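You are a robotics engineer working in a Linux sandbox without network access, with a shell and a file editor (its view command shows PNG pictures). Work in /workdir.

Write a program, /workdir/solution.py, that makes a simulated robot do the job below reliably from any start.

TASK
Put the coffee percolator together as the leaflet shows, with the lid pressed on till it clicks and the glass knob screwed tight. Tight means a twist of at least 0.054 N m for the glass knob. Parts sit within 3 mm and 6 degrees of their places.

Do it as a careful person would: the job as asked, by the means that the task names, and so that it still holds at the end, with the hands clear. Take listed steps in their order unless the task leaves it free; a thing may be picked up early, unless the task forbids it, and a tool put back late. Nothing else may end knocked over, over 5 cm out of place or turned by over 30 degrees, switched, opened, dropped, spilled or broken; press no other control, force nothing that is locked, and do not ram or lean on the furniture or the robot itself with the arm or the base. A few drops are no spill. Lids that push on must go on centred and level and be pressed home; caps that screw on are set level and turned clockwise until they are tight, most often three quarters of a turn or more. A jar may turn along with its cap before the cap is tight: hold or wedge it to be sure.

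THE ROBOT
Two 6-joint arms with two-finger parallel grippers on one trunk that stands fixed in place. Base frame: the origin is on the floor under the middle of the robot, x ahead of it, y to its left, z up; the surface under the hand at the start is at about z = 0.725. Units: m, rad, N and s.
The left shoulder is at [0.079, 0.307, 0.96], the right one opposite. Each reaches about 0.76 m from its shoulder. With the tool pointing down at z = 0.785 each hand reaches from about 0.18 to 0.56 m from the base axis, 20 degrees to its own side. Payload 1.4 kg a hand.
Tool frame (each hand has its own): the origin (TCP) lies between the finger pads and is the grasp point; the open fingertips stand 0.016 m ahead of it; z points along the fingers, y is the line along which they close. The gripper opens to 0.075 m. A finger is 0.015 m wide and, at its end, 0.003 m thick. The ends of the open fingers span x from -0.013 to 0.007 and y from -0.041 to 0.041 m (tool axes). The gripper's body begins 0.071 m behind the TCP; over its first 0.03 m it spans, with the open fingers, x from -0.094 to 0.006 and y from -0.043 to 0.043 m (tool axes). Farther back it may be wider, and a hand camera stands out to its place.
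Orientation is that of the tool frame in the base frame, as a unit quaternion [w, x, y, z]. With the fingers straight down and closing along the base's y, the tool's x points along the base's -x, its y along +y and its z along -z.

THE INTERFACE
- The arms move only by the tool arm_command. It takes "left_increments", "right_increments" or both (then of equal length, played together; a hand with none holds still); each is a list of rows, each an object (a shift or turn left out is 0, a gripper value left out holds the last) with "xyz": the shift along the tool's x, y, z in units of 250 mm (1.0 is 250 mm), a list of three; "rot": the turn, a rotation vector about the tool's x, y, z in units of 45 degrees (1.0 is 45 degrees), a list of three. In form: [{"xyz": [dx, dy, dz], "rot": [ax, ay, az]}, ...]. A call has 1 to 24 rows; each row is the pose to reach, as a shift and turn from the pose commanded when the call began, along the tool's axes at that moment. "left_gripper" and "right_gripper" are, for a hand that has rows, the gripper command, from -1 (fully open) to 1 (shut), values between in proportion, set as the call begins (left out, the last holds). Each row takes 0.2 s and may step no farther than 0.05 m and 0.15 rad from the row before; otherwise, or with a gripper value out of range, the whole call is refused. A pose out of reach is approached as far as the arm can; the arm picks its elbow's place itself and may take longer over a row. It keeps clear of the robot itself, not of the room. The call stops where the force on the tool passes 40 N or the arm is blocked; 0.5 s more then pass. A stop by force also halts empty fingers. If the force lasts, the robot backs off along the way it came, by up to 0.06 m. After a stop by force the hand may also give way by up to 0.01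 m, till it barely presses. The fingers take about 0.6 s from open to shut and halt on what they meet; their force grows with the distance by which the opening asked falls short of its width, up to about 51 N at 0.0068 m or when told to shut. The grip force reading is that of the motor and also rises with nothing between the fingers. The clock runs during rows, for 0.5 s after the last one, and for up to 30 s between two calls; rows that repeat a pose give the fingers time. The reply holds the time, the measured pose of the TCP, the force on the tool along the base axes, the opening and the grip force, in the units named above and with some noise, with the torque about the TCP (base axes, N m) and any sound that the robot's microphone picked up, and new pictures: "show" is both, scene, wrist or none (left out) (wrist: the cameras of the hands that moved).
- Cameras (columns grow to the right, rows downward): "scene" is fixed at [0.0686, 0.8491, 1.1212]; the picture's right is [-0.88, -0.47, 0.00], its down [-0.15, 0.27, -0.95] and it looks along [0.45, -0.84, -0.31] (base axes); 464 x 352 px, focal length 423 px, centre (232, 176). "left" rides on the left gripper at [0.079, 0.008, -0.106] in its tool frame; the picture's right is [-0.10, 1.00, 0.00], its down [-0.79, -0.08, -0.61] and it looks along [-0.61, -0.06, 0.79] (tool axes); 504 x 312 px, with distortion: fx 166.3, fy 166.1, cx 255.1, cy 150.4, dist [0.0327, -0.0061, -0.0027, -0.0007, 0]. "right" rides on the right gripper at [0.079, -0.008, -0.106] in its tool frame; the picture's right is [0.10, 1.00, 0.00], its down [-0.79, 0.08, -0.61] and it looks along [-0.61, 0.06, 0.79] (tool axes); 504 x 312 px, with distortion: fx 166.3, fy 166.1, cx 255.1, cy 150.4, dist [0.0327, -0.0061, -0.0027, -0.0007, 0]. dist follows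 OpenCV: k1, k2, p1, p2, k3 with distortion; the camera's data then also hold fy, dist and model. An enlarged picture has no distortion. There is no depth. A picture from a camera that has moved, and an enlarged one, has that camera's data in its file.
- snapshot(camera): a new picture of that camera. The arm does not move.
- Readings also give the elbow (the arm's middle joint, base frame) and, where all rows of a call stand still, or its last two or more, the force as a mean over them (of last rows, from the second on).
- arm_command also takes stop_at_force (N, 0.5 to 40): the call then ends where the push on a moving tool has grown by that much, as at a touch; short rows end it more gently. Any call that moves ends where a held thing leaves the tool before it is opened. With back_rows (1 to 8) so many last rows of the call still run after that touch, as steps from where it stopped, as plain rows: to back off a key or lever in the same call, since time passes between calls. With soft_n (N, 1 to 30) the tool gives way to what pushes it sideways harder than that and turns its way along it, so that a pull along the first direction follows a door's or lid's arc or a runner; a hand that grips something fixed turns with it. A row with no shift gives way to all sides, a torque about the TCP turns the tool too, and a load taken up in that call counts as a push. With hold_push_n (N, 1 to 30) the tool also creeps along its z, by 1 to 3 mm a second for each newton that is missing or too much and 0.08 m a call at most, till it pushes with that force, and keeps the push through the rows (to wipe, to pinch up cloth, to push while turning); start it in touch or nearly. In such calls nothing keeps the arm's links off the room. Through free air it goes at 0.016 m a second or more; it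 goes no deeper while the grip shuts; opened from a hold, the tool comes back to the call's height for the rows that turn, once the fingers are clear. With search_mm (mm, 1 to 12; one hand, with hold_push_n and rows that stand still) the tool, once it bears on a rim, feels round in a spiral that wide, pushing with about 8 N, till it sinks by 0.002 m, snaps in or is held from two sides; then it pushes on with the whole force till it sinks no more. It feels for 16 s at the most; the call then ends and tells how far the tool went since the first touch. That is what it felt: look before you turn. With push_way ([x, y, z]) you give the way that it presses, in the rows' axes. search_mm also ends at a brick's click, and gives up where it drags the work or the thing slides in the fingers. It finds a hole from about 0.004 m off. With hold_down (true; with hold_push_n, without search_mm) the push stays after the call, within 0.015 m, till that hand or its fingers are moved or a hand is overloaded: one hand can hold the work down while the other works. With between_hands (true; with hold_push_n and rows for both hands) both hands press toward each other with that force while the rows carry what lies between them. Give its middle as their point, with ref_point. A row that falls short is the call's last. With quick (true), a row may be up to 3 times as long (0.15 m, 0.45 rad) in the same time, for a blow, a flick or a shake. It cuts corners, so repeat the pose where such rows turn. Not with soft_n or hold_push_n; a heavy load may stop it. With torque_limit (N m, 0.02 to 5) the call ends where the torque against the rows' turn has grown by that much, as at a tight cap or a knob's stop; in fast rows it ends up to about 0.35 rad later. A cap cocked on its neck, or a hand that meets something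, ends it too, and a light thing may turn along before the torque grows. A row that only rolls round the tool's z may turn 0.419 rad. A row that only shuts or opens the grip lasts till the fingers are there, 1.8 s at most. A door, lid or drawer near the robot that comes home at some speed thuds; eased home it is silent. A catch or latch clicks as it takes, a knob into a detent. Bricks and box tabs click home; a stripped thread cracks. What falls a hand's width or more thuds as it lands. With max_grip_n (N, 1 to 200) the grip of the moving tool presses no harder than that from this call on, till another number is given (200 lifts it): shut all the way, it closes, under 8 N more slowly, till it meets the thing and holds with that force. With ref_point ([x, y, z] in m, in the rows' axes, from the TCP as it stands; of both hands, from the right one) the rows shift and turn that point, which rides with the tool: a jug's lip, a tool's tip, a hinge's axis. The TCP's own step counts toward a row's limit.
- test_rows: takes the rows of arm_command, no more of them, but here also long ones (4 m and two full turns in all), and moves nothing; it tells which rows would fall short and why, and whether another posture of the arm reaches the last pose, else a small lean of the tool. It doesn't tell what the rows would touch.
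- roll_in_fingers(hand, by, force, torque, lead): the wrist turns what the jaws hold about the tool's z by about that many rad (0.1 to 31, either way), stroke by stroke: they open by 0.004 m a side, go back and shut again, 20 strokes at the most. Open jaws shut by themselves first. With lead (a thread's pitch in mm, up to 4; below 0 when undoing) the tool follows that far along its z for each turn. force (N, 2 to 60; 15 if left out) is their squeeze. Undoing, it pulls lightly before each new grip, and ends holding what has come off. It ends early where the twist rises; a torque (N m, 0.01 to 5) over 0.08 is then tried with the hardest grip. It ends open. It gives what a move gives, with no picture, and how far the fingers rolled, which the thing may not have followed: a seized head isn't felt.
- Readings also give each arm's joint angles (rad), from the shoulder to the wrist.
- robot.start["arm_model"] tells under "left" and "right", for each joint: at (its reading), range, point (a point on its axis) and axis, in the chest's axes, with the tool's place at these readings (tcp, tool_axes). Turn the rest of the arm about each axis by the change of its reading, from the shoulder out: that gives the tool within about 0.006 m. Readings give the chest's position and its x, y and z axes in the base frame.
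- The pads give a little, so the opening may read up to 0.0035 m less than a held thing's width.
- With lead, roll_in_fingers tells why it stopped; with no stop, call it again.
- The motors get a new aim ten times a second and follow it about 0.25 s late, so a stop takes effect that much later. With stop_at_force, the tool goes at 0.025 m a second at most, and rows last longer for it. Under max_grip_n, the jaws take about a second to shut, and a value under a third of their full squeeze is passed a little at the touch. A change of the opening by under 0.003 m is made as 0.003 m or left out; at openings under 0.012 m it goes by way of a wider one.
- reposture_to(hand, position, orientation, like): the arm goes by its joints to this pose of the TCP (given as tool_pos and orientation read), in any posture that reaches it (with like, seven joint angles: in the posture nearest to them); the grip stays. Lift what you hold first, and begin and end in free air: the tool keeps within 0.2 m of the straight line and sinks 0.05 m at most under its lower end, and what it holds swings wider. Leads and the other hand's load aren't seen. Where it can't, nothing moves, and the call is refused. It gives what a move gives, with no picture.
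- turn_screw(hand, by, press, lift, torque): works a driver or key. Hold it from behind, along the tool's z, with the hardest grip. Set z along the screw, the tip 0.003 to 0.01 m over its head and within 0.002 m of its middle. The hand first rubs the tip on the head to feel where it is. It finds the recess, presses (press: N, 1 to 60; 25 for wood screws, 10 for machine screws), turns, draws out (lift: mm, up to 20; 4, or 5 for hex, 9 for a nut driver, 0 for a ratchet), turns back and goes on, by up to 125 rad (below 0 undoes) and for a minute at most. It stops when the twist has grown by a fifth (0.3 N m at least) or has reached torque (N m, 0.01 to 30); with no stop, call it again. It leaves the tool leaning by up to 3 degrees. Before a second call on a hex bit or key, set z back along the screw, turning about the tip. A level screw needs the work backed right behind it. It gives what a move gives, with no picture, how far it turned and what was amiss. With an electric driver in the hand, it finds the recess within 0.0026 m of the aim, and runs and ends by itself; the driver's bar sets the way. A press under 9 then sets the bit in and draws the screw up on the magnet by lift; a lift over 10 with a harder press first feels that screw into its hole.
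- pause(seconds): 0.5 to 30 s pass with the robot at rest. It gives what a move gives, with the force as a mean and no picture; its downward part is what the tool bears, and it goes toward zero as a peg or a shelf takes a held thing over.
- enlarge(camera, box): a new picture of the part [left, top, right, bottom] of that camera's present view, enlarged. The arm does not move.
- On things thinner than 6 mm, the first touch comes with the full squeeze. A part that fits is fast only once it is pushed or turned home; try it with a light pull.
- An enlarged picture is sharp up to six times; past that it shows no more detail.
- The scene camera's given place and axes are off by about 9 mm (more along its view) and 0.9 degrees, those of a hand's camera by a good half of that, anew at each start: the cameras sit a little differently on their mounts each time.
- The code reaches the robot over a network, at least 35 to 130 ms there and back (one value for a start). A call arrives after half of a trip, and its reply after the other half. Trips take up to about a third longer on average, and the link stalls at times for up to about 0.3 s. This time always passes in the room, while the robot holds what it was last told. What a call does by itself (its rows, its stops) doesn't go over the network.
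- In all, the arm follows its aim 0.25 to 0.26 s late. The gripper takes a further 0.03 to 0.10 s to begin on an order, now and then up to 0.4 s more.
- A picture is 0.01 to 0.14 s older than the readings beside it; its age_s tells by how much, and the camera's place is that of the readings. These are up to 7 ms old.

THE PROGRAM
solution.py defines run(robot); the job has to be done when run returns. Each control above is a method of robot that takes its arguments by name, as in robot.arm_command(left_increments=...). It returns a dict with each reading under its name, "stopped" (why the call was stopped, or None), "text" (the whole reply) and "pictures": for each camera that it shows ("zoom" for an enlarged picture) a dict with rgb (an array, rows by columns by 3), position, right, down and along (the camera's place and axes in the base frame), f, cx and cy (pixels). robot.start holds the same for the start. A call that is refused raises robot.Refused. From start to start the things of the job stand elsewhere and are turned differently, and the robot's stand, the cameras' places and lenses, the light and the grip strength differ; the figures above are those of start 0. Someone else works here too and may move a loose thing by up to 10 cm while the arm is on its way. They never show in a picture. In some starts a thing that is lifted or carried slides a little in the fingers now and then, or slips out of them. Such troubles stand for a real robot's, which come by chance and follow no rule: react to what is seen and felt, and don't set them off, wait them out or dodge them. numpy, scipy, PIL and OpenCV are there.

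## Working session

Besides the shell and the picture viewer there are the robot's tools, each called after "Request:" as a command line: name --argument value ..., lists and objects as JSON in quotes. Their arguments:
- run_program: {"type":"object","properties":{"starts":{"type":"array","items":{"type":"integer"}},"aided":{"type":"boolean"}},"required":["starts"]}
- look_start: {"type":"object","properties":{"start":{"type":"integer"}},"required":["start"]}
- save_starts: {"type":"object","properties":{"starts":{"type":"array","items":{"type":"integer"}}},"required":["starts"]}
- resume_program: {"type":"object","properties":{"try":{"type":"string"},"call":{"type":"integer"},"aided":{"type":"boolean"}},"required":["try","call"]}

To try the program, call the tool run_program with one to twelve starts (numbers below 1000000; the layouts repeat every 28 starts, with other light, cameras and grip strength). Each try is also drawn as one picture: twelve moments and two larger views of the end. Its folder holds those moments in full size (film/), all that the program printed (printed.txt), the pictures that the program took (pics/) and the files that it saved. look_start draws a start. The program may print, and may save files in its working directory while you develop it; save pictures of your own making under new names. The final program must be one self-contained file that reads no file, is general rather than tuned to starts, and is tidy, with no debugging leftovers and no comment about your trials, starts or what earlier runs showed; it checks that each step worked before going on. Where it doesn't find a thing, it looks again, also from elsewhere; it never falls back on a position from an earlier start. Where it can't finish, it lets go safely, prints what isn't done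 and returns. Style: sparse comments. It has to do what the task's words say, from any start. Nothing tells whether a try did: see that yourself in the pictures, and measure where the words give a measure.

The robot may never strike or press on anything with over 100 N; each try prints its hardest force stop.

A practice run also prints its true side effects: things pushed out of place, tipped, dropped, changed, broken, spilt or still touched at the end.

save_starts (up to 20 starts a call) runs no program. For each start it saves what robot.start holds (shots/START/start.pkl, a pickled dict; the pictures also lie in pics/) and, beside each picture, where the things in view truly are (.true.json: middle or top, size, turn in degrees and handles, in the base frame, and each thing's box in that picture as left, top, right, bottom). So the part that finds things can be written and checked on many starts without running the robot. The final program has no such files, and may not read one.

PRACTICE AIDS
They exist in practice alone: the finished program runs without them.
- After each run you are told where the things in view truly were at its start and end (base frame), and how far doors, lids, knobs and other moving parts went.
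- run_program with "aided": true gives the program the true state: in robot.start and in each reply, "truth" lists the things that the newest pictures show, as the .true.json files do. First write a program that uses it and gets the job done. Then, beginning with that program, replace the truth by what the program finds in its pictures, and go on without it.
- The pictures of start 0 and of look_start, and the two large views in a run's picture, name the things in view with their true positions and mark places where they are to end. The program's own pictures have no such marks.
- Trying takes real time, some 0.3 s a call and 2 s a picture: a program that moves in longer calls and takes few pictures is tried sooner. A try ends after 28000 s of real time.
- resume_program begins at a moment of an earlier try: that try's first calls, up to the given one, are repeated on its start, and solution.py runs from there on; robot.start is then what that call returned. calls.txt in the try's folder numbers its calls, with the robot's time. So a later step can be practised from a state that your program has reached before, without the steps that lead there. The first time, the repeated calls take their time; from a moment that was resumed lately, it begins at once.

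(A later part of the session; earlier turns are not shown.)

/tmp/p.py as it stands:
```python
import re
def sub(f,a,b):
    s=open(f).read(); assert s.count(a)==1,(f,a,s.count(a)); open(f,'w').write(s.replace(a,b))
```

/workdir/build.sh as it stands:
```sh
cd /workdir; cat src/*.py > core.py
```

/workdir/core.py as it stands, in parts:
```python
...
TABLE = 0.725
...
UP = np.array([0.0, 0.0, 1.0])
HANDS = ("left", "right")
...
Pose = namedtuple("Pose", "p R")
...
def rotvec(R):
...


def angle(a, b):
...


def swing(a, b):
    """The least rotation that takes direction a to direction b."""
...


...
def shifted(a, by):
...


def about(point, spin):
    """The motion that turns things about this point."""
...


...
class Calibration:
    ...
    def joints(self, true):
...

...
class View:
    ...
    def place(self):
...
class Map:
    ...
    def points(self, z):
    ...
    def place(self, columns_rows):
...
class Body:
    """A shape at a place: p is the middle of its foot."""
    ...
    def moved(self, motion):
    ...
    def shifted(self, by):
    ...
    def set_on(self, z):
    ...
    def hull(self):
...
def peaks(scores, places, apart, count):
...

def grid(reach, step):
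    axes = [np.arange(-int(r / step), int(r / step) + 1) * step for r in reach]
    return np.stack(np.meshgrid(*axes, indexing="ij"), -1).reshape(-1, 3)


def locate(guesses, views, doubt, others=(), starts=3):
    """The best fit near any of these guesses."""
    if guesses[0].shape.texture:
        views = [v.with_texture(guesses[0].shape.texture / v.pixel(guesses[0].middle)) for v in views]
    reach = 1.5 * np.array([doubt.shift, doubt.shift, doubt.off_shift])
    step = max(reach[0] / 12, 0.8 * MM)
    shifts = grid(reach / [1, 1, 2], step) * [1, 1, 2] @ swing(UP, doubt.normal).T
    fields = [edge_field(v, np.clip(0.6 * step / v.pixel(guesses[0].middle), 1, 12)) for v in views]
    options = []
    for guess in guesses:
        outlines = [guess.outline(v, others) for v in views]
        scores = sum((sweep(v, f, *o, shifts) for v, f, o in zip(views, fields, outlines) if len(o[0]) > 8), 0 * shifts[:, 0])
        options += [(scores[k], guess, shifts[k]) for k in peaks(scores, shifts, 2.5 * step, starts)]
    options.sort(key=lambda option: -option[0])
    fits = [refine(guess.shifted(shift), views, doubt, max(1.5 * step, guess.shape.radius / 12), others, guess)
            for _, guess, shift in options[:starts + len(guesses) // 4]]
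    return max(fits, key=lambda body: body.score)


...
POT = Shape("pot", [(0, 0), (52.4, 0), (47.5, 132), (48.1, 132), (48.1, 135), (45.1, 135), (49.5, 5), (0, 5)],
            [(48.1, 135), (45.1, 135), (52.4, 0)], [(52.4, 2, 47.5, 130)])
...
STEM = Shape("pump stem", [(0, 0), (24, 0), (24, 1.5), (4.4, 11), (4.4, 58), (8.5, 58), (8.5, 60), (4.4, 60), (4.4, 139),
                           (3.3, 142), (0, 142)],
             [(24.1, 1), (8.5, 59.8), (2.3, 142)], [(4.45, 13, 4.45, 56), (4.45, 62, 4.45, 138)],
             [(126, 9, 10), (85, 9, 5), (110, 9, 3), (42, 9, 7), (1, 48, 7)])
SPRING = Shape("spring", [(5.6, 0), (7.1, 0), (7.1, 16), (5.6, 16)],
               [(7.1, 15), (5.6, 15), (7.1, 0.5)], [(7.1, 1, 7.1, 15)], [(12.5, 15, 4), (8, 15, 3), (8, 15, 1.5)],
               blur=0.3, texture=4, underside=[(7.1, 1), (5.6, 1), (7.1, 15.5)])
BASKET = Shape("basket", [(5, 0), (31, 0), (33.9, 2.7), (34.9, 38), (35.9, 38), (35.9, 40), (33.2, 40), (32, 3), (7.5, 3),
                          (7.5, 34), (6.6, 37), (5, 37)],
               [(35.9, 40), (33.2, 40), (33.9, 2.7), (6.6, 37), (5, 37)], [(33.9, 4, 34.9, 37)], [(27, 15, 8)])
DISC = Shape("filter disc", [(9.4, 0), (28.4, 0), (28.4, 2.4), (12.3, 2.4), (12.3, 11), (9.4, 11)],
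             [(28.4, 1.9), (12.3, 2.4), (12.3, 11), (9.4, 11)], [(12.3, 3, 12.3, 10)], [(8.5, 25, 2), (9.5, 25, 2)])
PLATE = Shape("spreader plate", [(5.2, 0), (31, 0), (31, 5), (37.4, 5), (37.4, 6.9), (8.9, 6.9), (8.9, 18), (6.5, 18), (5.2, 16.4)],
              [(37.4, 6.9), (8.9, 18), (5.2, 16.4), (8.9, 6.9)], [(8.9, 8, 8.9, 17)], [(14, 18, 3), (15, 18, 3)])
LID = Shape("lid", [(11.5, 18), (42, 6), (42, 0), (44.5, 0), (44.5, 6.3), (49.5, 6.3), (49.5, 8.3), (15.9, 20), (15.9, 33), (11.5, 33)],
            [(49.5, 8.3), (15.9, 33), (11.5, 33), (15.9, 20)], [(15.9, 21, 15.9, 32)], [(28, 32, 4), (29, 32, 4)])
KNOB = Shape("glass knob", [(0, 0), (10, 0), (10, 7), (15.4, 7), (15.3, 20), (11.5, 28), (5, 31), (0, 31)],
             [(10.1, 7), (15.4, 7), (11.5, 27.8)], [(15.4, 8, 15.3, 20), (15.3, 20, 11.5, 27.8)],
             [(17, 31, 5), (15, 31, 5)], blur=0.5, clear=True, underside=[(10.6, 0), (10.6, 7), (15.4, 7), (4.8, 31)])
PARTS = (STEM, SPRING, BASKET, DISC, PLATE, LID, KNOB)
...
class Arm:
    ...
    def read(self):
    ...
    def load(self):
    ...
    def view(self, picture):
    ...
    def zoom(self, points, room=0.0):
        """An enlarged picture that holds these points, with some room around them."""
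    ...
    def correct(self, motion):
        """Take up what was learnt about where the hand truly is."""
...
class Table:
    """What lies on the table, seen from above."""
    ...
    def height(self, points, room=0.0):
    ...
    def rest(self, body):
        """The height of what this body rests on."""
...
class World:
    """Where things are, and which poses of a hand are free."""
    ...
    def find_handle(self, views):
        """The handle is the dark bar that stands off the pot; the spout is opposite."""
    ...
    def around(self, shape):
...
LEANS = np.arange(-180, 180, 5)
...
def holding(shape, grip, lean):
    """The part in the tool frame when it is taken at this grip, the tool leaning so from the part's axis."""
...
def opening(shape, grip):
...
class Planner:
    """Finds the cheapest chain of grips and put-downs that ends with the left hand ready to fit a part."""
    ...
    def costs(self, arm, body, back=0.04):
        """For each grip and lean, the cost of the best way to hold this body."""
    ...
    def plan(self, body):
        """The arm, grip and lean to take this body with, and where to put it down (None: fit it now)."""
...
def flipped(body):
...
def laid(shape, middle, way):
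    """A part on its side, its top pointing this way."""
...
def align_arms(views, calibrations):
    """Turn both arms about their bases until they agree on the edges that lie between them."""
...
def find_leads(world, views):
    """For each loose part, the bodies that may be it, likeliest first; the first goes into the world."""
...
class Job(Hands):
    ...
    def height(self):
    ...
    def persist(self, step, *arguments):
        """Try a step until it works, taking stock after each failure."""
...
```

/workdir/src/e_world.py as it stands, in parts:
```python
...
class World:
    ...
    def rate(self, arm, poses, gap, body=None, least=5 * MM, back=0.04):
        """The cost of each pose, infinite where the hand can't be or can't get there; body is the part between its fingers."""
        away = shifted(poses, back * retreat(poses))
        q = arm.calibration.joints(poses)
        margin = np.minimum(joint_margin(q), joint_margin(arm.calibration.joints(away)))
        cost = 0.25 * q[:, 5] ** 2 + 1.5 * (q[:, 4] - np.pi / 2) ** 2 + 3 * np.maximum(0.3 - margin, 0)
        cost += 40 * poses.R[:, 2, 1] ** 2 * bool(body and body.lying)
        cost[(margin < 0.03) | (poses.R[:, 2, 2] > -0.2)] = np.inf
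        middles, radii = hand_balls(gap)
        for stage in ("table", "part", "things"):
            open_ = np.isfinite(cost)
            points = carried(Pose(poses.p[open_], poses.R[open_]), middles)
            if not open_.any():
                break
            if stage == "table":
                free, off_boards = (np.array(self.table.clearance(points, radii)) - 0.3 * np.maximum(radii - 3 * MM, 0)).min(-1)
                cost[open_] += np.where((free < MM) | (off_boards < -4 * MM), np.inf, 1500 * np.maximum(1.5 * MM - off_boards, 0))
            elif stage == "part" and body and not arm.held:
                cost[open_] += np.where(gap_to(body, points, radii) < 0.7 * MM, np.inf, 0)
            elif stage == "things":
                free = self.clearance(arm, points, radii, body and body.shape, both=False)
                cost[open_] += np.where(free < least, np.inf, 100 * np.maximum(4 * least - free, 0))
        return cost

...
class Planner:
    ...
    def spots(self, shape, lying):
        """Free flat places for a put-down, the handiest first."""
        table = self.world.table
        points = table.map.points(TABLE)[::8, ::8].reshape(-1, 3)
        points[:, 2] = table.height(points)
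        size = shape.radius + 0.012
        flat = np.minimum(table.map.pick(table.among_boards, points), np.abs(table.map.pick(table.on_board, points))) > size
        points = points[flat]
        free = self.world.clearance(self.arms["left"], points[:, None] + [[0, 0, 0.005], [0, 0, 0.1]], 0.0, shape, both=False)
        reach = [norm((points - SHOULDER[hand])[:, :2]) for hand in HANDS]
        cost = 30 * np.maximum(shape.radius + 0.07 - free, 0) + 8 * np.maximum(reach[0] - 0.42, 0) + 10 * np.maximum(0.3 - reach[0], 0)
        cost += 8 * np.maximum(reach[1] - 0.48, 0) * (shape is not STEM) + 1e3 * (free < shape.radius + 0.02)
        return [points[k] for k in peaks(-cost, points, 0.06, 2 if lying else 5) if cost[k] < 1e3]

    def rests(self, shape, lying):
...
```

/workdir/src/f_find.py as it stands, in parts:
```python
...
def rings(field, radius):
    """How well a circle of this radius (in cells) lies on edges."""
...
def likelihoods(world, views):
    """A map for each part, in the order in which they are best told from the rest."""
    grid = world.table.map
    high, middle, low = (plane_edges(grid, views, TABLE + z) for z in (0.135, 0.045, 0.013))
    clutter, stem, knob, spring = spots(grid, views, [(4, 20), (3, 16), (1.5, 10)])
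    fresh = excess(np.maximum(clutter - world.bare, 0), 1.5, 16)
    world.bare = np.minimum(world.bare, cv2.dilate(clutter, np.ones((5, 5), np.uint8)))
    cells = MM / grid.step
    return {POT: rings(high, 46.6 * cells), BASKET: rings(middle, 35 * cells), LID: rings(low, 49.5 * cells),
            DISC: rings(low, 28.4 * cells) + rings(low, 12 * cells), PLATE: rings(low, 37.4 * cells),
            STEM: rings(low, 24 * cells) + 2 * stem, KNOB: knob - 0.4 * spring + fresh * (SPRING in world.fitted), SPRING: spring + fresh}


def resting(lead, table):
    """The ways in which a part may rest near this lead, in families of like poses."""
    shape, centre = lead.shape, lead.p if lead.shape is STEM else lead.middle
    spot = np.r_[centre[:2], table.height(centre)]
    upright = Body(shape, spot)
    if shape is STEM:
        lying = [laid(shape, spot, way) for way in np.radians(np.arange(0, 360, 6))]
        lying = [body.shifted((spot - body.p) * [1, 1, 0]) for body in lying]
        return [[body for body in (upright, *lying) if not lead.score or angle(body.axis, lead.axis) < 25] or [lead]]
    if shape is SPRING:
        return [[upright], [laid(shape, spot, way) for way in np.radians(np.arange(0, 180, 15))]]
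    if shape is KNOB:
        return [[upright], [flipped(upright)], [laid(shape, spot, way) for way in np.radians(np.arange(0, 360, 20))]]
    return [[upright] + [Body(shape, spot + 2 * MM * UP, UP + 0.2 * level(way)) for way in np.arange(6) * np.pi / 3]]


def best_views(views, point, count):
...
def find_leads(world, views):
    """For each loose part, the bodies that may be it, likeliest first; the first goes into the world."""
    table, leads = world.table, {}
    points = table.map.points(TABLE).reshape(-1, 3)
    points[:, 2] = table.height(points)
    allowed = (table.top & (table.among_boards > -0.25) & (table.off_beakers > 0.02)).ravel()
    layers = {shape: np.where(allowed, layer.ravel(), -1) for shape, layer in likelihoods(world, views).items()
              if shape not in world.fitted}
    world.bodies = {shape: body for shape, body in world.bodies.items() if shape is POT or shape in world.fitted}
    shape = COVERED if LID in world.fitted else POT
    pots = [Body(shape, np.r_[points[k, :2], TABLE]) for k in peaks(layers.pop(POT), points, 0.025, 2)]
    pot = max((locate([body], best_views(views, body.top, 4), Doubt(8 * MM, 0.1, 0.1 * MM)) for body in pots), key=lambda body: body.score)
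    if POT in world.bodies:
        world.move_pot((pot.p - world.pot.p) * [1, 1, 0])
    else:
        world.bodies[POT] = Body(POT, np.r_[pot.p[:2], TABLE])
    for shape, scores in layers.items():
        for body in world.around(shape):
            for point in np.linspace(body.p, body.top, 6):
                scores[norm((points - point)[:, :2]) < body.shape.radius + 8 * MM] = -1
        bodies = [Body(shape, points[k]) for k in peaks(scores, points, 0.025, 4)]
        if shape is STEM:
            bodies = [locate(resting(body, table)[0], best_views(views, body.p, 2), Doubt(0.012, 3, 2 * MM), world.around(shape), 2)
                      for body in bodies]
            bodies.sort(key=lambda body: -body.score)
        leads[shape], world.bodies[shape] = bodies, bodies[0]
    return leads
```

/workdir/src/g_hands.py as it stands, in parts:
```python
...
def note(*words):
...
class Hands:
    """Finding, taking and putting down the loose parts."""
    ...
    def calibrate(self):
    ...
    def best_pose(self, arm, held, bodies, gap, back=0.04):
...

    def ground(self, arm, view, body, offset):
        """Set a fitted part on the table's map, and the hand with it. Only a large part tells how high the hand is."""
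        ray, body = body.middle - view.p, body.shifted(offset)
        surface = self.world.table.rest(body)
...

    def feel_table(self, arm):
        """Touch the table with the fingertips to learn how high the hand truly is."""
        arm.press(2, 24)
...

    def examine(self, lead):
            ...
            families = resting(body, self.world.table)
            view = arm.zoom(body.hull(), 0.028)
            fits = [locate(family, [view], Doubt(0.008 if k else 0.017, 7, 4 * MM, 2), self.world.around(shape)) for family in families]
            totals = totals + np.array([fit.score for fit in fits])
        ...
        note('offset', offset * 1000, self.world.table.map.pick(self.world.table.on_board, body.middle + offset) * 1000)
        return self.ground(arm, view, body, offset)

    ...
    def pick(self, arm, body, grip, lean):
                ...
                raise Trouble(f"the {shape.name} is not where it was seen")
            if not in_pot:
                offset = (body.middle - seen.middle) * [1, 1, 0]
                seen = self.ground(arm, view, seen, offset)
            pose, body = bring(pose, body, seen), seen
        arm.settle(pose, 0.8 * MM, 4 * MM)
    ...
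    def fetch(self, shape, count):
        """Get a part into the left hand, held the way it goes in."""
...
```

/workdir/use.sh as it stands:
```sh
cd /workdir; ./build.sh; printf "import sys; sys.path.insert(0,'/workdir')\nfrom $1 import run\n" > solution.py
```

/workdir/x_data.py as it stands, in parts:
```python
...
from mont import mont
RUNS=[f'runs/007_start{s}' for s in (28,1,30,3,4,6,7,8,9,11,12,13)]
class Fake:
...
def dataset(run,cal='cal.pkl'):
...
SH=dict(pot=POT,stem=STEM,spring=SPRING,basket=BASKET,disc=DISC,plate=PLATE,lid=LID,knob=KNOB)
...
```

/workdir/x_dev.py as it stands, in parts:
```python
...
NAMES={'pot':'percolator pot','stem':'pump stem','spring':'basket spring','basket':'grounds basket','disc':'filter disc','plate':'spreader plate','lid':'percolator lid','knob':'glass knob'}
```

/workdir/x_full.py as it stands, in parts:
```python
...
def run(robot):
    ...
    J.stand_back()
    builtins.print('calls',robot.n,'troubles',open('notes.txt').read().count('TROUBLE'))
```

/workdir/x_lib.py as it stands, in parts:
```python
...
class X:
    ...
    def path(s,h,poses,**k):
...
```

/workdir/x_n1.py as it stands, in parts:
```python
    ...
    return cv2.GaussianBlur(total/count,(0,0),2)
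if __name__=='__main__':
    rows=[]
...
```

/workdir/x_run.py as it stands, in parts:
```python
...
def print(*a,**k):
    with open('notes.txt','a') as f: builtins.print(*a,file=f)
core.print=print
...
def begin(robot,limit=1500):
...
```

```bash
cd /workdir && python3 - <<'EOF'
import sys; sys.path.insert(0,'/tmp')
from p import sub
f='src/g_hands.py'
s=open(f).read()
a=s.index("    def ground("); b=s.index("    def feel_table")
s=s[:a]+'''    def ground(self, arm, view, seen, spot):
        """Set a fitted part down at this spot of the map, and the hand with it. Only a large part tells the hand's height."""
        surface = self.world.table.rest(seen.shifted((spot - seen.middle) * [1, 1, 0]))
        if seen.shape in (SPRING, KNOB):
            if abs(seen.axis[2]) > 0.985:
                seen = seen.moved(about(seen.middle, rotvec(swing(seen.axis, np.sign(seen.axis[2]) * UP))))
            ray = seen.middle - view.p
            seen = seen.shifted((surface - seen.lowest) * ray / ray[2])
        body = self.world.bodies[seen.shape] = seen.shifted(spot - seen.middle).set_on(surface)
        arm.correct(Pose(body.p - seen.p, np.eye(3)))
        return body

'''+s[b:]
open(f,'w').write(s)
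sub(f,"return self.ground(arm, view, body, offset)","return self.ground(arm, view, body, body.middle + offset)")
sub(f,"""            if not in_pot:
                offset = (body.middle - seen.middle) * [1, 1, 0]
                seen = self.ground(arm, view, seen, offset)
""","""            seen = seen if in_pot else self.ground(arm, view, seen, body.middle)
""")
EOF
sed -i 's/^def grid(/def lattice(/; s/shifts = grid(/shifts = lattice(/' src/*.py; ./build.sh
cat > x_p2.py <<'EOF'
from x_n1 import *
import sys
def setup(s):
    f=f'/tmp/w{s}.pkl'
    if os.path.exists(f): return pickle.load(open(f,'rb'))
    rig,vs=dataset(f'runs/007_start{s}'); sv=[v for v in vs if v.tag=='survey'][:16]
    core.note=lambda *a:None
    align_arms(sv,[rig.arms[h].calibration for h in HANDS])
    W=World(); W.table=Table(sv); L=find_leads(W,sv); W.find_handle(sv); rig.robot=None; rig.reply=load(f'runs/007_start{s}')[0][2]
    T=vs[-1].truth
    pickle.dump((rig,W,L,T),open(f,'wb')); return rig,W,L,T
def chain(rig,W,body):
    P=Planner(W,rig.arms)
    for _ in range(5):
        W.bodies[body.shape]=body; t=time.time()
        try: b,arm,grip,lean,place=P.plan(body)
        except Trouble as e: builtins.print('   ',e); return
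        H=Hands.__new__(Hands); H.world=W
        pose=H.best_pose(arm,holding(b.shape,grip,lean),[b],opening(b.shape,grip)); q=arm.calibration.joints(pose)
        builtins.print('    %.0fs'%(time.time()-t),arm.hand,'grip',grip,'lean',lean,'pitch %.0f'%angle(pose.R[:,2],-UP),'q',q.round(2),'cost %.1f'%P.costs(arm,b)[grip,list(LEANS).index(lean)],place and (place.p.round(3),place.axis.round(2)))
        if not place: return
        body=place
if __name__=='__main__':
    for a in sys.argv[1:]:
        s,n=a.split(':'); rig,W,L,T=setup(s); shape=SH[n]; lead=L[shape][0]
        builtins.print(a,lead.p.round(3),lead.axis.round(2),'%.2f'%lead.score,{k:T[n][k] for k in ('centre','yaw','tilt')},'edge',W.table.map.pick(W.table.on_board,lead.middle))
        if n=='spring': bs=[laid(shape,np.r_[lead.p[:2],TABLE],w) for w in np.radians([0,45,90,135])]
        elif n=='knob': bs=[flipped(Body(shape,lead.p))]
        else: bs=[lead.set_on(W.table.rest(lead))]
        for b in bs: chain(rig,W,b)
EOF
export OMP_NUM_THREADS=1; (timeout 550 python3 x_p2.py 6:spring 11:spring 3:knob > /tmp/a.txt 2>&1 &  timeout 550 python3 x_p2.py 1:stem 4:stem 12:stem 28:knob > /tmp/b.txt 2>&1; wait); cat /tmp/a.txt /tmp/b.txt
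```

```text
6:spring [ 0.726 -0.56   0.725] [0. 0. 1.] 0.00 {'centre': [0.334, -0.112, 0.732], 'yaw': 91.0, 'tilt': 90} edge -0.24968997
    no grip on the spring
    no grip on the spring
    no grip on the spring
    no grip on the spring
11:spring [ 0.62  -0.05   0.725] [0. 0. 1.] 0.00 {'centre': [0.637, -0.049, 0.732], 'yaw': -179.0, 'tilt': 90} edge -0.020000001
    1s right grip 0 lean -55 pitch 35 q [0.46 1.24 0.87 0.45 1.33 0.35] cost 1.3 (array([ 0.368, -0.128,  0.733]), array([0., 0., 1.]))
    0s left grip 0 lean 20 pitch 20 q [-0.88  1.03  1.14  0.63  1.5   0.05] cost 0.0 None
    1s right grip 2 lean -55 pitch 35 q [ 0.36  1.24  0.86  0.44  1.83 -0.38] cost 2.1 (array([ 0.368, -0.128,  0.733]), array([0., 0., 1.]))
    0s left grip 0 lean 20 pitch 20 q [-0.88  1.03  1.14  0.63  1.5   0.05] cost 0.0 None
    no grip on the spring
    no grip on the spring
3:knob [ 0.242 -0.004  0.725] [0. 0. 1.] 0.00 {'centre': [0.267, -0.006, 0.74], 'yaw': -30.0, 'tilt': 180} edge -0.054
    3s right grip 0 lean -135 pitch 45 q [ 0.83  0.48  2.54 -0.59  2.09 -0.58] cost 0.7 (array([ 0.216, -0.109,  0.748]), array([-0.5 ,  0.87,  0.  ]))
    3s left grip 0 lean -95 pitch 11 q [-1.14  1.05  1.15  0.97  1.4  -0.06] cost 2.8 (array([ 0.208, -0.111,  0.748]), array([0., 1., 0.]))
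    3s right grip 0 lean 90 pitch 15 q [ 0.9   0.55  2.08  0.6   1.8  -0.69] cost 2.9 (array([ 0.195, -0.104,  0.748]), array([0.87, 0.5 , 0.  ]))
    1s left grip 0 lean 50 pitch 40 q [-0.87  1.08  1.39  0.86  0.92 -1.32] cost 1.8 (array([ 0.24 , -0.16 ,  0.733]), array([0., 0., 1.]))
    0s left grip 0 lean 20 pitch 20 q [-1.19  0.91  1.37  0.48  1.46  0.38] cost 0.1 None
1:stem [0.685 0.323 0.742] [ 0.99  0.1  -0.07] 0.54 {'centre': [0.781, 0.306, 0.739], 'yaw': -122.0, 'tilt': 98} edge -0.112
    4s left grip 3 lean 140 pitch 46 q [-0.01  1.31  0.74  0.2   1.63 -0.04] cost 1.8 (array([0.384, 0.054, 0.749]), array([-0.  , -0.99, -0.14]))
    2s right grip 1 lean 65 pitch 33 q [0.35 0.77 2.08 0.1  2.08 2.02] cost 2.7 (array([0.384, 0.176, 0.725]), array([0., 0., 1.]))
    0s left grip 0 lean 25 pitch 25 q [-0.41  0.16  2.16  0.32  1.62 -0.09] cost 0.0 None
4:stem [0.697 0.498 0.746] [ 0.12  0.99 -0.11] 0.56 {'centre': [0.775, 0.482, 0.739], 'yaw': -48.0, 'tilt': 98} edge -0.0627876
    3s left grip 1 lean -100 pitch 45 q [0.4  1.44 0.64 0.26 1.3  1.89] cost 21.9 (array([0.384, 0.31 , 0.749]), array([-0.  , -0.99, -0.14]))
    2s left grip 1 lean 60 pitch 38 q [-0.61  1.02  1.59  0.9   2.12  0.86] cost 1.1 (array([0.464, 0.096, 0.725]), array([0., 0., 1.]))
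    0s left grip 0 lean 25 pitch 25 q [-0.48  0.53  1.66  0.46  1.56  0.05] cost 0.0 None
12:stem [0.633 0.348 0.749] [ 0.98  0.1  -0.18] 0.68 {'centre': [0.725, 0.359, 0.739], 'yaw': 99.0, 'tilt': 98} edge -0.1
    3s left grip 1 lean 145 pitch 45 q [ 0.09  1.28  0.82  0.16  1.59 -0.02] cost 0.6 (array([0.525, 0.269, 0.757]), array([ 0.49, -0.86, -0.14]))
    3s left grip 1 lean 110 pitch 12 q [-0.2   1.18  0.82  0.92  1.42  0.81] cost 0.9 (array([0.56 , 0.138, 0.749]), array([ 0.  ,  0.99, -0.14]))
    2s left grip 1 lean 70 pitch 28 q [ 0.1   1.24  0.92  0.94  1.08 -1.48] cost 1.4 (array([0.56 , 0.32 , 0.733]), array([0., 0., 1.]))
    0s left grip 0 lean 20 pitch 20 q [0.05 0.77 1.17 0.77 1.56 0.03] cost 0.0 None
28:knob [ 0.442 -0.362  0.725] [0. 0. 1.] 0.00 {'centre': [0.452, -0.366, 0.74], 'yaw': -108.0, 'tilt': 180} edge -0.0495752
    3s right grip 0 lean -130 pitch 50 q [-0.22  0.59  2.55 -0.91  1.74 -0.16] cost 0.4 (array([ 0.312, -0.077,  0.74 ]), array([-0.5 ,  0.87,  0.  ]))
    1s left grip 0 lean -40 pitch 50 q [-0.92  0.64  2.36 -0.72  1.48  0.05] cost 0.7 (array([0.528, 0.032, 0.725]), array([0., 0., 1.]))
    0s left grip 0 lean 20 pitch 20 q [-0.47  1.11  1.02  0.68  1.46  0.25] cost 0.0 None
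```

```bash
cd /workdir && python3 - <<'EOF'
import sys; sys.path.insert(0,'/tmp')
from p import sub
f='src/f_find.py'
sub(f,"""    return {POT: rings(high, 46.6 * cells), BASKET: rings(middle, 35 * cells), LID: rings(low, 49.5 * cells),
            DISC: rings(low, 28.4 * cells) + rings(low, 12 * cells), PLATE: rings(low, 37.4 * cells),
            STEM: rings(low, 24 * cells) + 2 * stem, KNOB: knob - 0.4 * spring + fresh * (SPRING in world.fitted), SPRING: spring + fresh}
""","""    maps = {POT: rings(high, 46.6 * cells), BASKET: rings(middle, 35 * cells), LID: rings(low, 49.5 * cells),
            DISC: rings(low, 28.4 * cells) + rings(low, 12 * cells), PLATE: rings(low, 37.4 * cells),
            STEM: rings(low, 24 * cells) + 2 * stem, KNOB: knob - 0.4 * spring, SPRING: spring}
    near_boards = np.clip((world.table.among_boards + 0.2) / 0.08, 0, 1)
    wanted = next(shape for shape in (*PARTS, POT) if shape not in world.fitted)
    return {shape: layer * near_boards + fresh * (shape is wanted) for shape, layer in maps.items()}
""")
sub(f,"(table.top & (table.among_boards > -0.25) & (table.off_beakers > 0.02))","(table.top & (table.off_beakers > 0.02))")
f='src/e_world.py'
sub(f,"+ 3 * np.maximum(0.3 - margin, 0)\n","+ 3 * np.maximum(0.3 - margin, 0)\n        cost += 100 * np.maximum(1 - q[:, 2], 0) ** 2\n")
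sub(f,"""        cost += 8 * np.maximum(reach[1] - 0.48, 0) * (shape is not STEM) + 1e3 * (free < shape.radius + 0.02)
        return [points[k] for k in peaks(-cost, points, 0.06, 2 if lying else 5) if cost[k] < 1e3]
""","""        cost += 8 * np.maximum(reach[1] - 0.48, 0) * (shape is not STEM) + 15 * np.maximum(0.35 - points[:, 0], 0)
        cost += 1e3 * (free < shape.radius + 0.02)
        return [points[k] for k in peaks(-cost, points, 0.06, 3 if lying else 5) if cost[k] < 1e3]
""")
EOF
./build.sh; rm /tmp/w*.pkl; sed -i 's/for w in np.radians(\[0,45,90,135\])/for w in np.radians([0,20,-20,90])/' x_p2.py
export OMP_NUM_THREADS=1; (timeout 550 python3 x_p2.py 6:spring 11:spring 3:knob > /tmp/a.txt 2>&1 &  timeout 550 python3 x_p2.py 1:stem 4:stem 12:stem 28:knob > /tmp/b.txt 2>&1; wait); cat /tmp/a.txt /tmp/b.txt
```

```text
6:spring [ 0.344 -0.118  0.725] [0. 0. 1.] 0.00 {'centre': [0.334, -0.112, 0.732], 'yaw': 91.0, 'tilt': 90} edge -0.010000001
    6s right grip 0 lean -90 pitch 0 q [0.52 0.71 1.88 0.59 1.55 0.5 ] cost 0.6 (array([ 0.407, -0.124,  0.74 ]), array([-0.87, -0.5 ,  0.  ]))
    1s right grip 0 lean -40 pitch 50 q [ 0.46  0.56  2.62 -0.88  1.61 -0.06] cost 1.6 (array([ 0.352, -0.08 ,  0.725]), array([0., 0., 1.]))
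    0s left grip 0 lean 20 pitch 20 q [-0.9   0.88  1.51  0.47  1.55  0.09] cost 0.0 None
    5s left grip 0 lean 80 pitch 10 q [-1.12  1.12  1.09  0.98  1.77  1.63] cost 0.7 (array([ 0.359, -0.076,  0.732]), array([-0.87, -0.5 ,  0.  ]))
    1s right grip 0 lean -55 pitch 35 q [ 0.69  0.5   2.45 -0.37  1.46  0.11] cost 0.0 (array([ 0.4  , -0.128,  0.733]), array([0., 0., 1.]))
    0s left grip 0 lean 20 pitch 20 q [-0.89  1.14  0.95  0.76  1.64 -0.15] cost 0.2 None
    6s right grip 0 lean -80 pitch 10 q [0.56 0.6  2.07 0.4  1.41 0.88] cost 0.7 (array([ 0.407, -0.124,  0.74 ]), array([-0.87, -0.5 ,  0.  ]))
    1s right grip 0 lean -40 pitch 50 q [ 0.46  0.56  2.62 -0.88  1.61 -0.06] cost 1.6 (array([ 0.352, -0.08 ,  0.725]), array([0., 0., 1.]))
    0s left grip 0 lean 20 pitch 20 q [-0.9   0.88  1.51  0.47  1.55  0.09] cost 0.0 None
    5s right grip 2 lean -90 pitch 15 q [ 0.78  0.58  2.17  0.24  1.37 -0.84] cost 3.9 (array([ 0.407, -0.124,  0.74 ]), array([-0.87, -0.5 ,  0.  ]))
    1s right grip 0 lean -40 pitch 50 q [ 0.46  0.56  2.62 -0.88  1.61 -0.06] cost 1.6 (array([ 0.352, -0.08 ,  0.725]), array([0., 0., 1.]))
    0s left grip 0 lean 20 pitch 20 q [-0.9   0.88  1.51  0.47  1.55  0.09] cost 0.0 None
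11:spring [ 0.62  -0.05   0.725] [0. 0. 1.] 0.00 {'centre': [0.637, -0.049, 0.732], 'yaw': -179.0, 'tilt': 90} edge -0.020000001
    1s right grip 0 lean -55 pitch 35 q [0.46 1.24 0.87 0.45 1.33 0.35] cost 3.1 (array([ 0.368, -0.128,  0.733]), array([0., 0., 1.]))
    0s left grip 0 lean 20 pitch 20 q [-0.88  1.03  1.14  0.63  1.5   0.05] cost 0.0 None
    1s right grip 2 lean -50 pitch 40 q [ 0.45  1.14  1.12  0.16  1.46 -0.01] cost 2.3 (array([ 0.368, -0.128,  0.733]), array([0., 0., 1.]))
    0s left grip 0 lean 20 pitch 20 q [-0.88  1.03  1.14  0.63  1.5   0.05] cost 0.0 None
    no grip on the spring
    no grip on the spring
3:knob [ 0.242 -0.004  0.725] [0. 0. 1.] 0.00 {'centre': [0.267, -0.006, 0.74], 'yaw': -30.0, 'tilt': 180} edge -0.054
    4s left grip 0 lean 145 pitch 35 q [-0.83  1.29  0.96  1.38  1.27 -0.46] cost 1.7 (array([0.392, 0.221, 0.74 ]), array([ 0.5 , -0.87,  0.  ]))
    1s left grip 0 lean 55 pitch 35 q [-0.49  1.27  0.98  1.37  1.9   0.49] cost 1.9 (array([0.464, 0.144, 0.725]), array([0., 0., 1.]))
    0s left grip 0 lean 20 pitch 20 q [-0.38  0.73  1.77  0.24  1.62 -0.09] cost 0.0 None
1:stem [0.685 0.323 0.742] [ 0.99  0.1  -0.07] 0.54 {'centre': [0.781, 0.306, 0.739], 'yaw': -122.0, 'tilt': 98} edge -0.112
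    4s left grip 4 lean 135 pitch 41 q [-0.01  1.15  1.02  0.18  1.63 -0.04] cost 2.0 (array([0.384, 0.246, 0.757]), array([-0.  , -0.99, -0.14]))
    2s left grip 0 lean 75 pitch 23 q [-0.76  1.01  1.39  0.95  1.88  0.82] cost 0.3 (array([ 0.384, -0.08 ,  0.725]), array([0., 0., 1.]))
    0s left grip 0 lean 25 pitch 25 q [-0.91  0.69  1.37  0.57  1.61 -0.06] cost 0.0 None
4:stem [0.697 0.498 0.746] [ 0.12  0.99 -0.11] 0.56 {'centre': [0.775, 0.482, 0.739], 'yaw': -48.0, 'tilt': 98} edge -0.0627876
    3s left grip 3 lean 125 pitch 47 q [ 0.35  1.33  0.82  0.13  1.78 -1.27] cost 21.8 (array([0.384, 0.214, 0.749]), array([-0.  , -0.99, -0.14]))
    2s left grip 1 lean 70 pitch 28 q [-0.75  1.08  1.32  1.04  1.94  0.77] cost 0.9 (array([0.464, 0.096, 0.725]), array([0., 0., 1.]))
    0s left grip 0 lean 30 pitch 30 q [-0.48  0.46  1.79  0.31  1.55  0.05] cost 0.0 None
12:stem [0.633 0.348 0.749] [ 0.98  0.1  -0.18] 0.68 {'centre': [0.725, 0.359, 0.739], 'yaw': 99.0, 'tilt': 98} edge -0.1
    3s left grip 3 lean 140 pitch 40 q [ 0.09  1.13  1.07  0.16  1.59 -0.03] cost 1.5 (array([0.355, 0.419, 0.757]), array([ 0.86, -0.49, -0.14]))
    1s left grip 1 lean 70 pitch 29 q [0.02 1.19 1.02 1.25 1.89 0.45] cost 1.9 (array([0.56 , 0.32 , 0.733]), array([0., 0., 1.]))
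    0s left grip 0 lean 20 pitch 20 q [0.05 0.77 1.17 0.77 1.56 0.03] cost 0.0 None
28:knob [ 0.442 -0.362  0.725] [0. 0. 1.] 0.00 {'centre': [0.452, -0.366, 0.74], 'yaw': -108.0, 'tilt': 180} edge -0.0495752
    4s right grip 0 lean -130 pitch 50 q [-0.22  0.59  2.55 -0.91  1.74 -0.16] cost 0.4 (array([ 0.512, -0.047,  0.74 ]), array([0., 1., 0.]))
    1s left grip 0 lean -40 pitch 50 q [-0.42  1.07  1.27  0.31  0.79  0.91] cost 1.1 (array([0.528, 0.032, 0.725]), array([0., 0., 1.]))
    0s left grip 0 lean 20 pitch 20 q [-0.47  1.11  1.02  0.68  1.46  0.25] cost 0.0 None
```

```bash
cd /workdir && python3 - <<'EOF'
import sys; sys.path.insert(0,'/tmp')
from p import sub
f='src/f_find.py'
sub(f,"""        return [[body for body in (upright, *lying) if not lead.score or angle(body.axis, lead.axis) < 25] or [lead]]
""","""        return [[upright], lying]
""")
sub(f,"""            bodies = [locate(resting(body, table)[0], best_views(views, body.p, 2), Doubt(0.012, 3, 2 * MM), world.around(shape), 2)
                      for body in bodies]
""","""            bodies = [locate(sum(resting(body, table), []), best_views(views, body.p, 2), Doubt(0.012, 3, 2 * MM), world.around(shape), 2)
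                      for body in bodies]
""")
f='src/g_hands.py'
sub(f,"""            view = arm.zoom(body.hull(), 0.028)
""","""            view = arm.zoom(np.vstack([guess.hull() for guess in families[body.lying][::5]] + [body.hull()]), 0.028)
""")
EOF
sed -n '/    def examine/,/    def inspect/p' src/g_hands.py
```

```text
    def examine(self, lead):
        """Look closely at a place where a part may be. Returns the best fit there."""
        shape, totals, body = lead.shape, 0, lead
        self.world.bodies[shape] = lead
        looks = ((15, 0.0), (40, 0.8)) if shape in (SPRING, KNOB) else ((38, 0.0),)
        for k, (slant, turned) in enumerate(looks):
            points = {arm: self.world.viewpoint(arm, body.middle, 0.17 + shape.height / 2, slant, shape, turned=turned)
                      for arm in (self.arms if k == 0 else [arm])}
            arm = min(points, key=lambda arm: points[arm][1] - 1.5 * (arm is self.left))
            if not np.isfinite(points[arm][1]):
                return Body(shape, lead.p, lead.axis)
            self.park(arm.other)
            self.travel(arm, points[arm][0])
            arm.grip(OPEN)
            families = resting(body, self.world.table)
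            view = arm.zoom(np.vstack([guess.hull() for guess in families[body.lying][::5]] + [body.hull()]), 0.028)
            fits = [locate(family, [view], Doubt(0.008 if k else 0.017, 7, 4 * MM, 2), self.world.around(shape)) for family in families]
            totals = totals + np.array([fit.score for fit in fits])
            body = fits[totals.argmax()]
            note('examine', arm.hand, view, body, lead, np.round([fit.score for fit in fits], 2))
        body.score = totals.max() / len(looks)
        if body.score < SEEN:
            return body
        offset = self.world.table.offset(view, body.middle, [body, *self.world.around(shape)])
        note('offset', offset * 1000, self.world.table.map.pick(self.world.table.on_board, body.middle + offset) * 1000)
        return self.ground(arm, view, body, body.middle + offset)

    def inspect(self, shape, count):
```

```bash
cd /workdir && python3 - <<'EOF'
import sys; sys.path.insert(0,'/tmp')
from p import sub
f='src/g_hands.py'
sub(f,"""            view = arm.zoom(np.vstack([guess.hull() for guess in families[body.lying][::5]] + [body.hull()]), 0.028)
""","""            view = arm.zoom(body.hull(), 0.06 if shape is STEM and lead.lying and not k else 0.028)
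""")
sub(f,"""        looks = ((15, 0.0), (40, 0.8)) if shape in (SPRING, KNOB) else ((38, 0.0),)
""","""        looks = ((15, 0.0), (40, 0.8)) if shape in (SPRING, KNOB) or lead.lying else ((38, 0.0),)
""")
EOF
cat > x_part.py <<'EOF'
from x_run import *
def run(robot):
    robot,J=begin(robot,1500)
    try:
        J.calibrate()
        T={t['name']:t for t in robot.start['truth']}
        odd=[n for n in ('stem','spring','knob') if T.get(NAMES[n],{}).get('tilt',0)>45] or ['knob']
        for n in odd:
            core.note('=====',n)
            if n=='stem': J.persist(J.install,STEM)
            else: J.persist(lambda attempt: J.fetch(SH[n],1+attempt))
            core.note('fitted',SH[n]); builtins.print('done',n)
    except BaseException as e:
        print(traceback.format_exc()); builtins.print('FAILED',repr(e)[:150])
    builtins.print('calls',robot.n,'troubles',open('notes.txt').read().count('TROUBLE'))
EOF
./use.sh x_part; python3 - <<'EOF'
import sys; sys.path.insert(0,'/workdir')
from x_dev import *
for s in (28,1,3,4,6,11,12):
    print(s,[(t['name'],t['tilt']) for t in load(f'/workdir/runs/007_start{s}')[0][2]['truth'] if t['tilt']>20])
EOF
```

```text
28 [('glass knob', 180)]
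1 [('pump stem', 98)]
3 [('glass knob', 180)]
4 [('pump stem', 98)]
6 [('basket spring', 90)]
11 [('basket spring', 90)]
12 [('pump stem', 98)]
```

Request:
run_program --starts '[1,4,12,6,11,0,3]' --aided true

```text
start 1: the program ran to its end; ended at 258 s after 153 calls; force stops 0; side effects: none; picture: runs/023_start1/film.png
truly, at the start (base frame, m): percolator pot middle [0.523, 0.081, 0.792], turned -74.0 degrees; pump stem middle [0.781, 0.306, 0.739], turned -122.0 degrees; basket spring middle [0.525, -0.146, 0.741], turned -34.0 degrees; grounds basket middle [0.411, 0.32, 0.753], turned 70.0 degrees; filter disc middle [0.382, -0.305, 0.738], turned 90.0 degrees; spreader plate middle [0.549, 0.442, 0.741], turned -41.0 degrees; percolator lid middle [0.643, -0.142, 0.747], turned 9.0 degrees; glass knob middle [0.526, -0.208, 0.748], turned -149.0 degrees; teal prep board middle [0.493, -0.242, 0.729], turned -88.0 degrees; blue prep board middle [0.525, 0.326, 0.729], turned -88.0 degrees
truly, at the end (base frame, m): percolator pot middle [0.523, 0.081, 0.792], turned -74.0 degrees; pump stem middle [0.522, 0.084, 0.8], turned -47.0 degrees; basket spring middle [0.525, -0.146, 0.741], turned -34.0 degrees; grounds basket middle [0.411, 0.32, 0.753], turned 70.0 degrees; filter disc middle [0.382, -0.305, 0.738], turned 90.0 degrees; spreader plate middle [0.549, 0.442, 0.741], turned -41.0 degrees; percolator lid middle [0.643, -0.142, 0.747], turned 9.0 degrees; glass knob middle [0.526, -0.208, 0.748], turned -149.0 degrees; blue prep board middle [0.525, 0.326, 0.729], turned -88.0 degrees; teal prep board middle [0.493, -0.242, 0.729], turned -88.0 degrees; percolator leaflet middle [0.867, -0.027, 0.858], turned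 -77.0 degrees
done stem
calls 153 troubles 0

start 4: the program ran to its end; ended at 260 s after 155 calls; force stops 0; side effects: none; picture: runs/023_start4/film.png
truly, at the start (base frame, m): percolator pot middle [0.571, 0.226, 0.792], turned -148.0 degrees; pump stem middle [0.775, 0.482, 0.739], turned -48.0 degrees; basket spring middle [0.489, -0.116, 0.741], turned 143.0 degrees; grounds basket middle [0.373, 0.398, 0.752], turned -39.0 degrees; filter disc middle [0.406, -0.162, 0.738], turned -174.0 degrees; spreader plate middle [0.594, 0.556, 0.742], turned -5.0 degrees; percolator lid middle [0.405, -0.041, 0.749], turned -101.0 degrees; glass knob middle [0.588, -0.144, 0.748], turned 99.0 degrees; teal prep board middle [0.507, -0.1, 0.729], turned -90.0 degrees; yellow beaker middle [0.635, -0.3, 0.769], turned -90.0 degrees
truly, at the end (base frame, m): percolator pot middle [0.571, 0.226, 0.792], turned -148.0 degrees; pump stem middle [0.573, 0.228, 0.8], turned 177.0 degrees; basket spring middle [0.489, -0.116, 0.741], turned 143.0 degrees; grounds basket middle [0.373, 0.398, 0.752], turned -39.0 degrees; filter disc middle [0.406, -0.162, 0.738], turned -174.0 degrees; spreader plate middle [0.594, 0.556, 0.742], turned -5.0 degrees; percolator lid middle [0.405, -0.041, 0.749], turned -101.0 degrees; glass knob middle [0.588, -0.144, 0.748], turned 99.0 degrees; percolator leaflet middle [0.852, 0.191, 0.858], turned -99.0 degrees; blue prep board middle [0.528, 0.455, 0.729], turned -87.0 degrees; teal prep board middle [0.507, -0.1, 0.729], turned -90.0 degrees
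done stem
calls 155 troubles 0

start 12: the program ran to its end; ended at 250 s after 144 calls; force stops 0; side effects: none; picture: runs/023_start12/film.png
truly, at the start (base frame, m): percolator pot middle [0.427, 0.129, 0.792], turned 166.0 degrees; pump stem middle [0.725, 0.359, 0.739], turned 99.0 degrees; basket spring middle [0.625, -0.126, 0.741], turned 77.0 degrees; grounds basket middle [0.46, 0.268, 0.753], turned -60.0 degrees; filter disc middle [0.347, -0.03, 0.73], turned -138.0 degrees; spreader plate middle [0.537, 0.445, 0.742], turned -159.0 degrees; percolator lid middle [0.433, -0.228, 0.749], turned 97.0 degrees; glass knob middle [0.529, -0.142, 0.748], turned 101.0 degrees; teal prep board middle [0.522, -0.159, 0.729], turned -86.0 degrees; blue prep board middle [0.478, 0.37, 0.729], turned -85.0 degrees; yellow beaker middle [0.585, -0.4, 0.769], turned -90.0 degrees
truly, at the end (base frame, m): percolator pot middle [0.427, 0.129, 0.792], turned 166.0 degrees; pump stem middle [0.429, 0.129, 0.8], turned 58.0 degrees; basket spring middle [0.625, -0.126, 0.741], turned 77.0 degrees; grounds basket middle [0.46, 0.268, 0.753], turned -60.0 degrees; filter disc middle [0.347, -0.03, 0.73], turned -138.0 degrees; spreader plate middle [0.537, 0.445, 0.742], turned -159.0 degrees; percolator lid middle [0.433, -0.228, 0.749], turned 97.0 degrees; glass knob middle [0.529, -0.142, 0.748], turned 101.0 degrees; blue prep board middle [0.478, 0.37, 0.729], turned -85.0 degrees; teal prep board middle [0.522, -0.159, 0.729], turned -86.0 degrees; percolator leaflet middle [0.843, 0.135, 0.858], turned -102.0 degrees
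done stem
calls 144 troubles 0

start 6: the program ran to its end; ended at 234 s after 125 calls; force stops 0; side effects: perc spring is still touched; picture: runs/023_start6/film.png
truly, at the start (base frame, m): percolator pot middle [0.419, 0.033, 0.792], turned 149.0 degrees; pump stem middle [0.501, 0.208, 0.804], turned 98.0 degrees; basket spring middle [0.334, -0.112, 0.732], turned 91.0 degrees; grounds basket middle [0.311, 0.292, 0.753], turned 26.0 degrees; filter disc middle [0.546, -0.321, 0.738], turned 176.0 degrees; spreader plate middle [0.604, 0.242, 0.742], turned 98.0 degrees; percolator lid middle [0.351, -0.282, 0.749], turned 21.0 degrees; glass knob middle [0.639, -0.191, 0.748], turned -12.0 degrees; blue prep board middle [0.453, 0.307, 0.729], turned -87.0 degrees; teal prep board middle [0.493, -0.212, 0.729], turned -93.0 degrees
truly, at the end (base frame, m): percolator pot middle [0.419, 0.033, 0.792], turned 149.0 degrees; pump stem middle [0.501, 0.208, 0.804], turned 98.0 degrees; basket spring middle [0.345, -0.076, 0.77], turned -127.0 degrees; grounds basket middle [0.311, 0.292, 0.753], turned 26.0 degrees; filter disc middle [0.546, -0.321, 0.738], turned 176.0 degrees; spreader plate middle [0.604, 0.242, 0.742], turned 98.0 degrees; percolator lid middle [0.351, -0.282, 0.749], turned 21.0 degrees; glass knob middle [0.639, -0.191, 0.748], turned -12.0 degrees; teal prep board middle [0.493, -0.212, 0.729], turned -93.0 degrees; yellow beaker middle [0.585, -0.45, 0.769], turned -90.0 degrees; blue prep board middle [0.453, 0.307, 0.729], turned -87.0 degrees; yellow beaker lid middle [0.575, -0.555, 0.735], turned -90.0 degrees; green beaker middle [0.68, -0.405, 0.769], turned -90.0 degrees
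done spring
calls 125 troubles 0

start 11: the program ran to its end; ended at 488 s after 237 calls; force stops 0; side effects: none; picture: runs/023_start11/film.png
truly, at the start (base frame, m): percolator pot middle [0.515, 0.112, 0.792], turned 113.0 degrees; pump stem middle [0.661, 0.299, 0.804], turned 56.0 degrees; basket spring middle [0.637, -0.049, 0.732], turned -179.0 degrees; grounds basket middle [0.524, 0.456, 0.753], turned 105.0 degrees; filter disc middle [0.558, -0.25, 0.738], turned -143.0 degrees; spreader plate middle [0.658, 0.418, 0.742], turned -59.0 degrees; percolator lid middle [0.529, -0.13, 0.749], turned 49.0 degrees; glass knob middle [0.373, -0.248, 0.748], turned -90.0 degrees; blue prep board middle [0.555, 0.367, 0.729], turned -93.0 degrees
truly, at the end (base frame, m): percolator pot middle [0.515, 0.112, 0.792], turned 113.0 degrees; pump stem middle [0.661, 0.299, 0.804], turned 56.0 degrees; basket spring middle [0.637, -0.049, 0.732], turned -179.0 degrees; grounds basket middle [0.524, 0.456, 0.753], turned 105.0 degrees; spreader plate middle [0.658, 0.418, 0.742], turned -59.0 degrees; percolator lid middle [0.529, -0.13, 0.749], turned 49.0 degrees; glass knob middle [0.373, -0.248, 0.748], turned -90.0 degrees; teal prep board middle [0.51, -0.197, 0.729], turned -82.0 degrees; percolator leaflet middle [0.855, 0.027, 0.858], turned -84.0 degrees; green beaker middle [0.73, -0.355, 0.769], turned -90.0 degrees; yellow beaker middle [0.635, -0.4, 0.769], turned -90.0 degrees; blue prep board middle [0.555, 0.367, 0.729], turned -93.0 degrees; purple beaker middle [0.825, -0.4, 0.769], turned -90.0 degrees
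FAILED Trouble('no grip on the spring')
calls 237 troubles 6

start 0: the program ran to its end; ended at 298 s after 154 calls; force stops 0; side effects: perc knob is still touched; picture: runs/023_start0/film.png
truly, at the start (base frame, m): percolator pot middle [0.386, 0.041, 0.792], turned -59.0 degrees; pump stem middle [0.524, 0.245, 0.804], turned -127.0 degrees; basket spring middle [0.374, -0.177, 0.741], turned 126.0 degrees; grounds basket middle [0.39, 0.214, 0.753], turned -170.0 degrees; filter disc middle [0.32, -0.242, 0.738], turned -110.0 degrees; spreader plate middle [0.443, 0.411, 0.742], turned 158.0 degrees; percolator lid middle [0.518, -0.178, 0.749], turned 102.0 degrees; glass knob middle [0.452, -0.366, 0.74], turned -108.0 degrees; blue prep board middle [0.438, 0.32, 0.729], turned -83.0 degrees; teal prep board middle [0.433, -0.205, 0.729], turned -92.0 degrees; yellow beaker middle [0.535, -0.45, 0.769], turned -90.0 degrees
truly, at the end (base frame, m): percolator pot middle [0.386, 0.041, 0.792], turned -59.0 degrees; pump stem middle [0.524, 0.245, 0.804], turned -127.0 degrees; basket spring middle [0.374, -0.177, 0.741], turned 126.0 degrees; grounds basket middle [0.39, 0.214, 0.753], turned -170.0 degrees; filter disc middle [0.32, -0.242, 0.738], turned -110.0 degrees; spreader plate middle [0.443, 0.411, 0.742], turned 158.0 degrees; percolator lid middle [0.518, -0.178, 0.749], turned 102.0 degrees; glass knob middle [0.37, -0.136, 0.783], turned 69.0 degrees; teal prep board middle [0.434, -0.205, 0.729], turned -92.0 degrees; yellow beaker middle [0.535, -0.45, 0.769], turned -90.0 degrees; yellow beaker lid middle [0.525, -0.555, 0.735], turned -90.0 degrees; green beaker middle [0.63, -0.405, 0.769], turned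 -90.0 degrees; green beaker lid middle [0.525, -0.65, 0.735], turned -90.0 degrees
done knob
calls 154 troubles 1

start 3: the program ran to its end; ended at 133 s after 71 calls; force stops 0; side effects: perc knob is still touched; picture: runs/023_start3/film.png
truly, at the start (base frame, m): percolator pot middle [0.325, 0.09, 0.792], turned 173.0 degrees; pump stem middle [0.484, 0.31, 0.804], turned -48.0 degrees; basket spring middle [0.228, -0.253, 0.741], turned -34.0 degrees; grounds basket middle [0.244, 0.314, 0.753], turned 23.0 degrees; filter disc middle [0.35, -0.276, 0.737], turned -172.0 degrees; spreader plate middle [0.37, 0.469, 0.74], turned 142.0 degrees; percolator lid middle [0.446, -0.101, 0.749], turned -117.0 degrees; glass knob middle [0.267, -0.006, 0.74], turned -30.0 degrees; blue prep board middle [0.361, 0.347, 0.729], turned -82.0 degrees; teal prep board middle [0.347, -0.16, 0.729], turned -85.0 degrees; yellow beaker middle [0.485, -0.4, 0.769], turned -90.0 degrees; green beaker middle [0.58, -0.355, 0.769], turned -90.0 degrees; yellow beaker lid middle [0.475, -0.505, 0.735], turned -90.0 degrees
truly, at the end (base frame, m): percolator pot middle [0.325, 0.09, 0.792], turned 173.0 degrees; pump stem middle [0.484, 0.31, 0.804], turned -48.0 degrees; basket spring middle [0.228, -0.253, 0.741], turned -34.0 degrees; grounds basket middle [0.244, 0.314, 0.753], turned 23.0 degrees; filter disc middle [0.35, -0.276, 0.737], turned -172.0 degrees; spreader plate middle [0.37, 0.469, 0.74], turned 142.0 degrees; percolator lid middle [0.446, -0.101, 0.749], turned -117.0 degrees; glass knob middle [0.293, -0.022, 0.897], turned -30.0 degrees; teal prep board middle [0.347, -0.16, 0.729], turned -85.0 degrees; blue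 prep board middle [0.361, 0.347, 0.729], turned -82.0 degrees; percolator leaflet middle [0.714, -0.019, 0.858], turned -91.0 degrees; yellow beaker middle [0.485, -0.4, 0.769], turned -90.0 degrees
FAILED Trouble('there is no place for the glass knob')
calls 71 troubles 6
```

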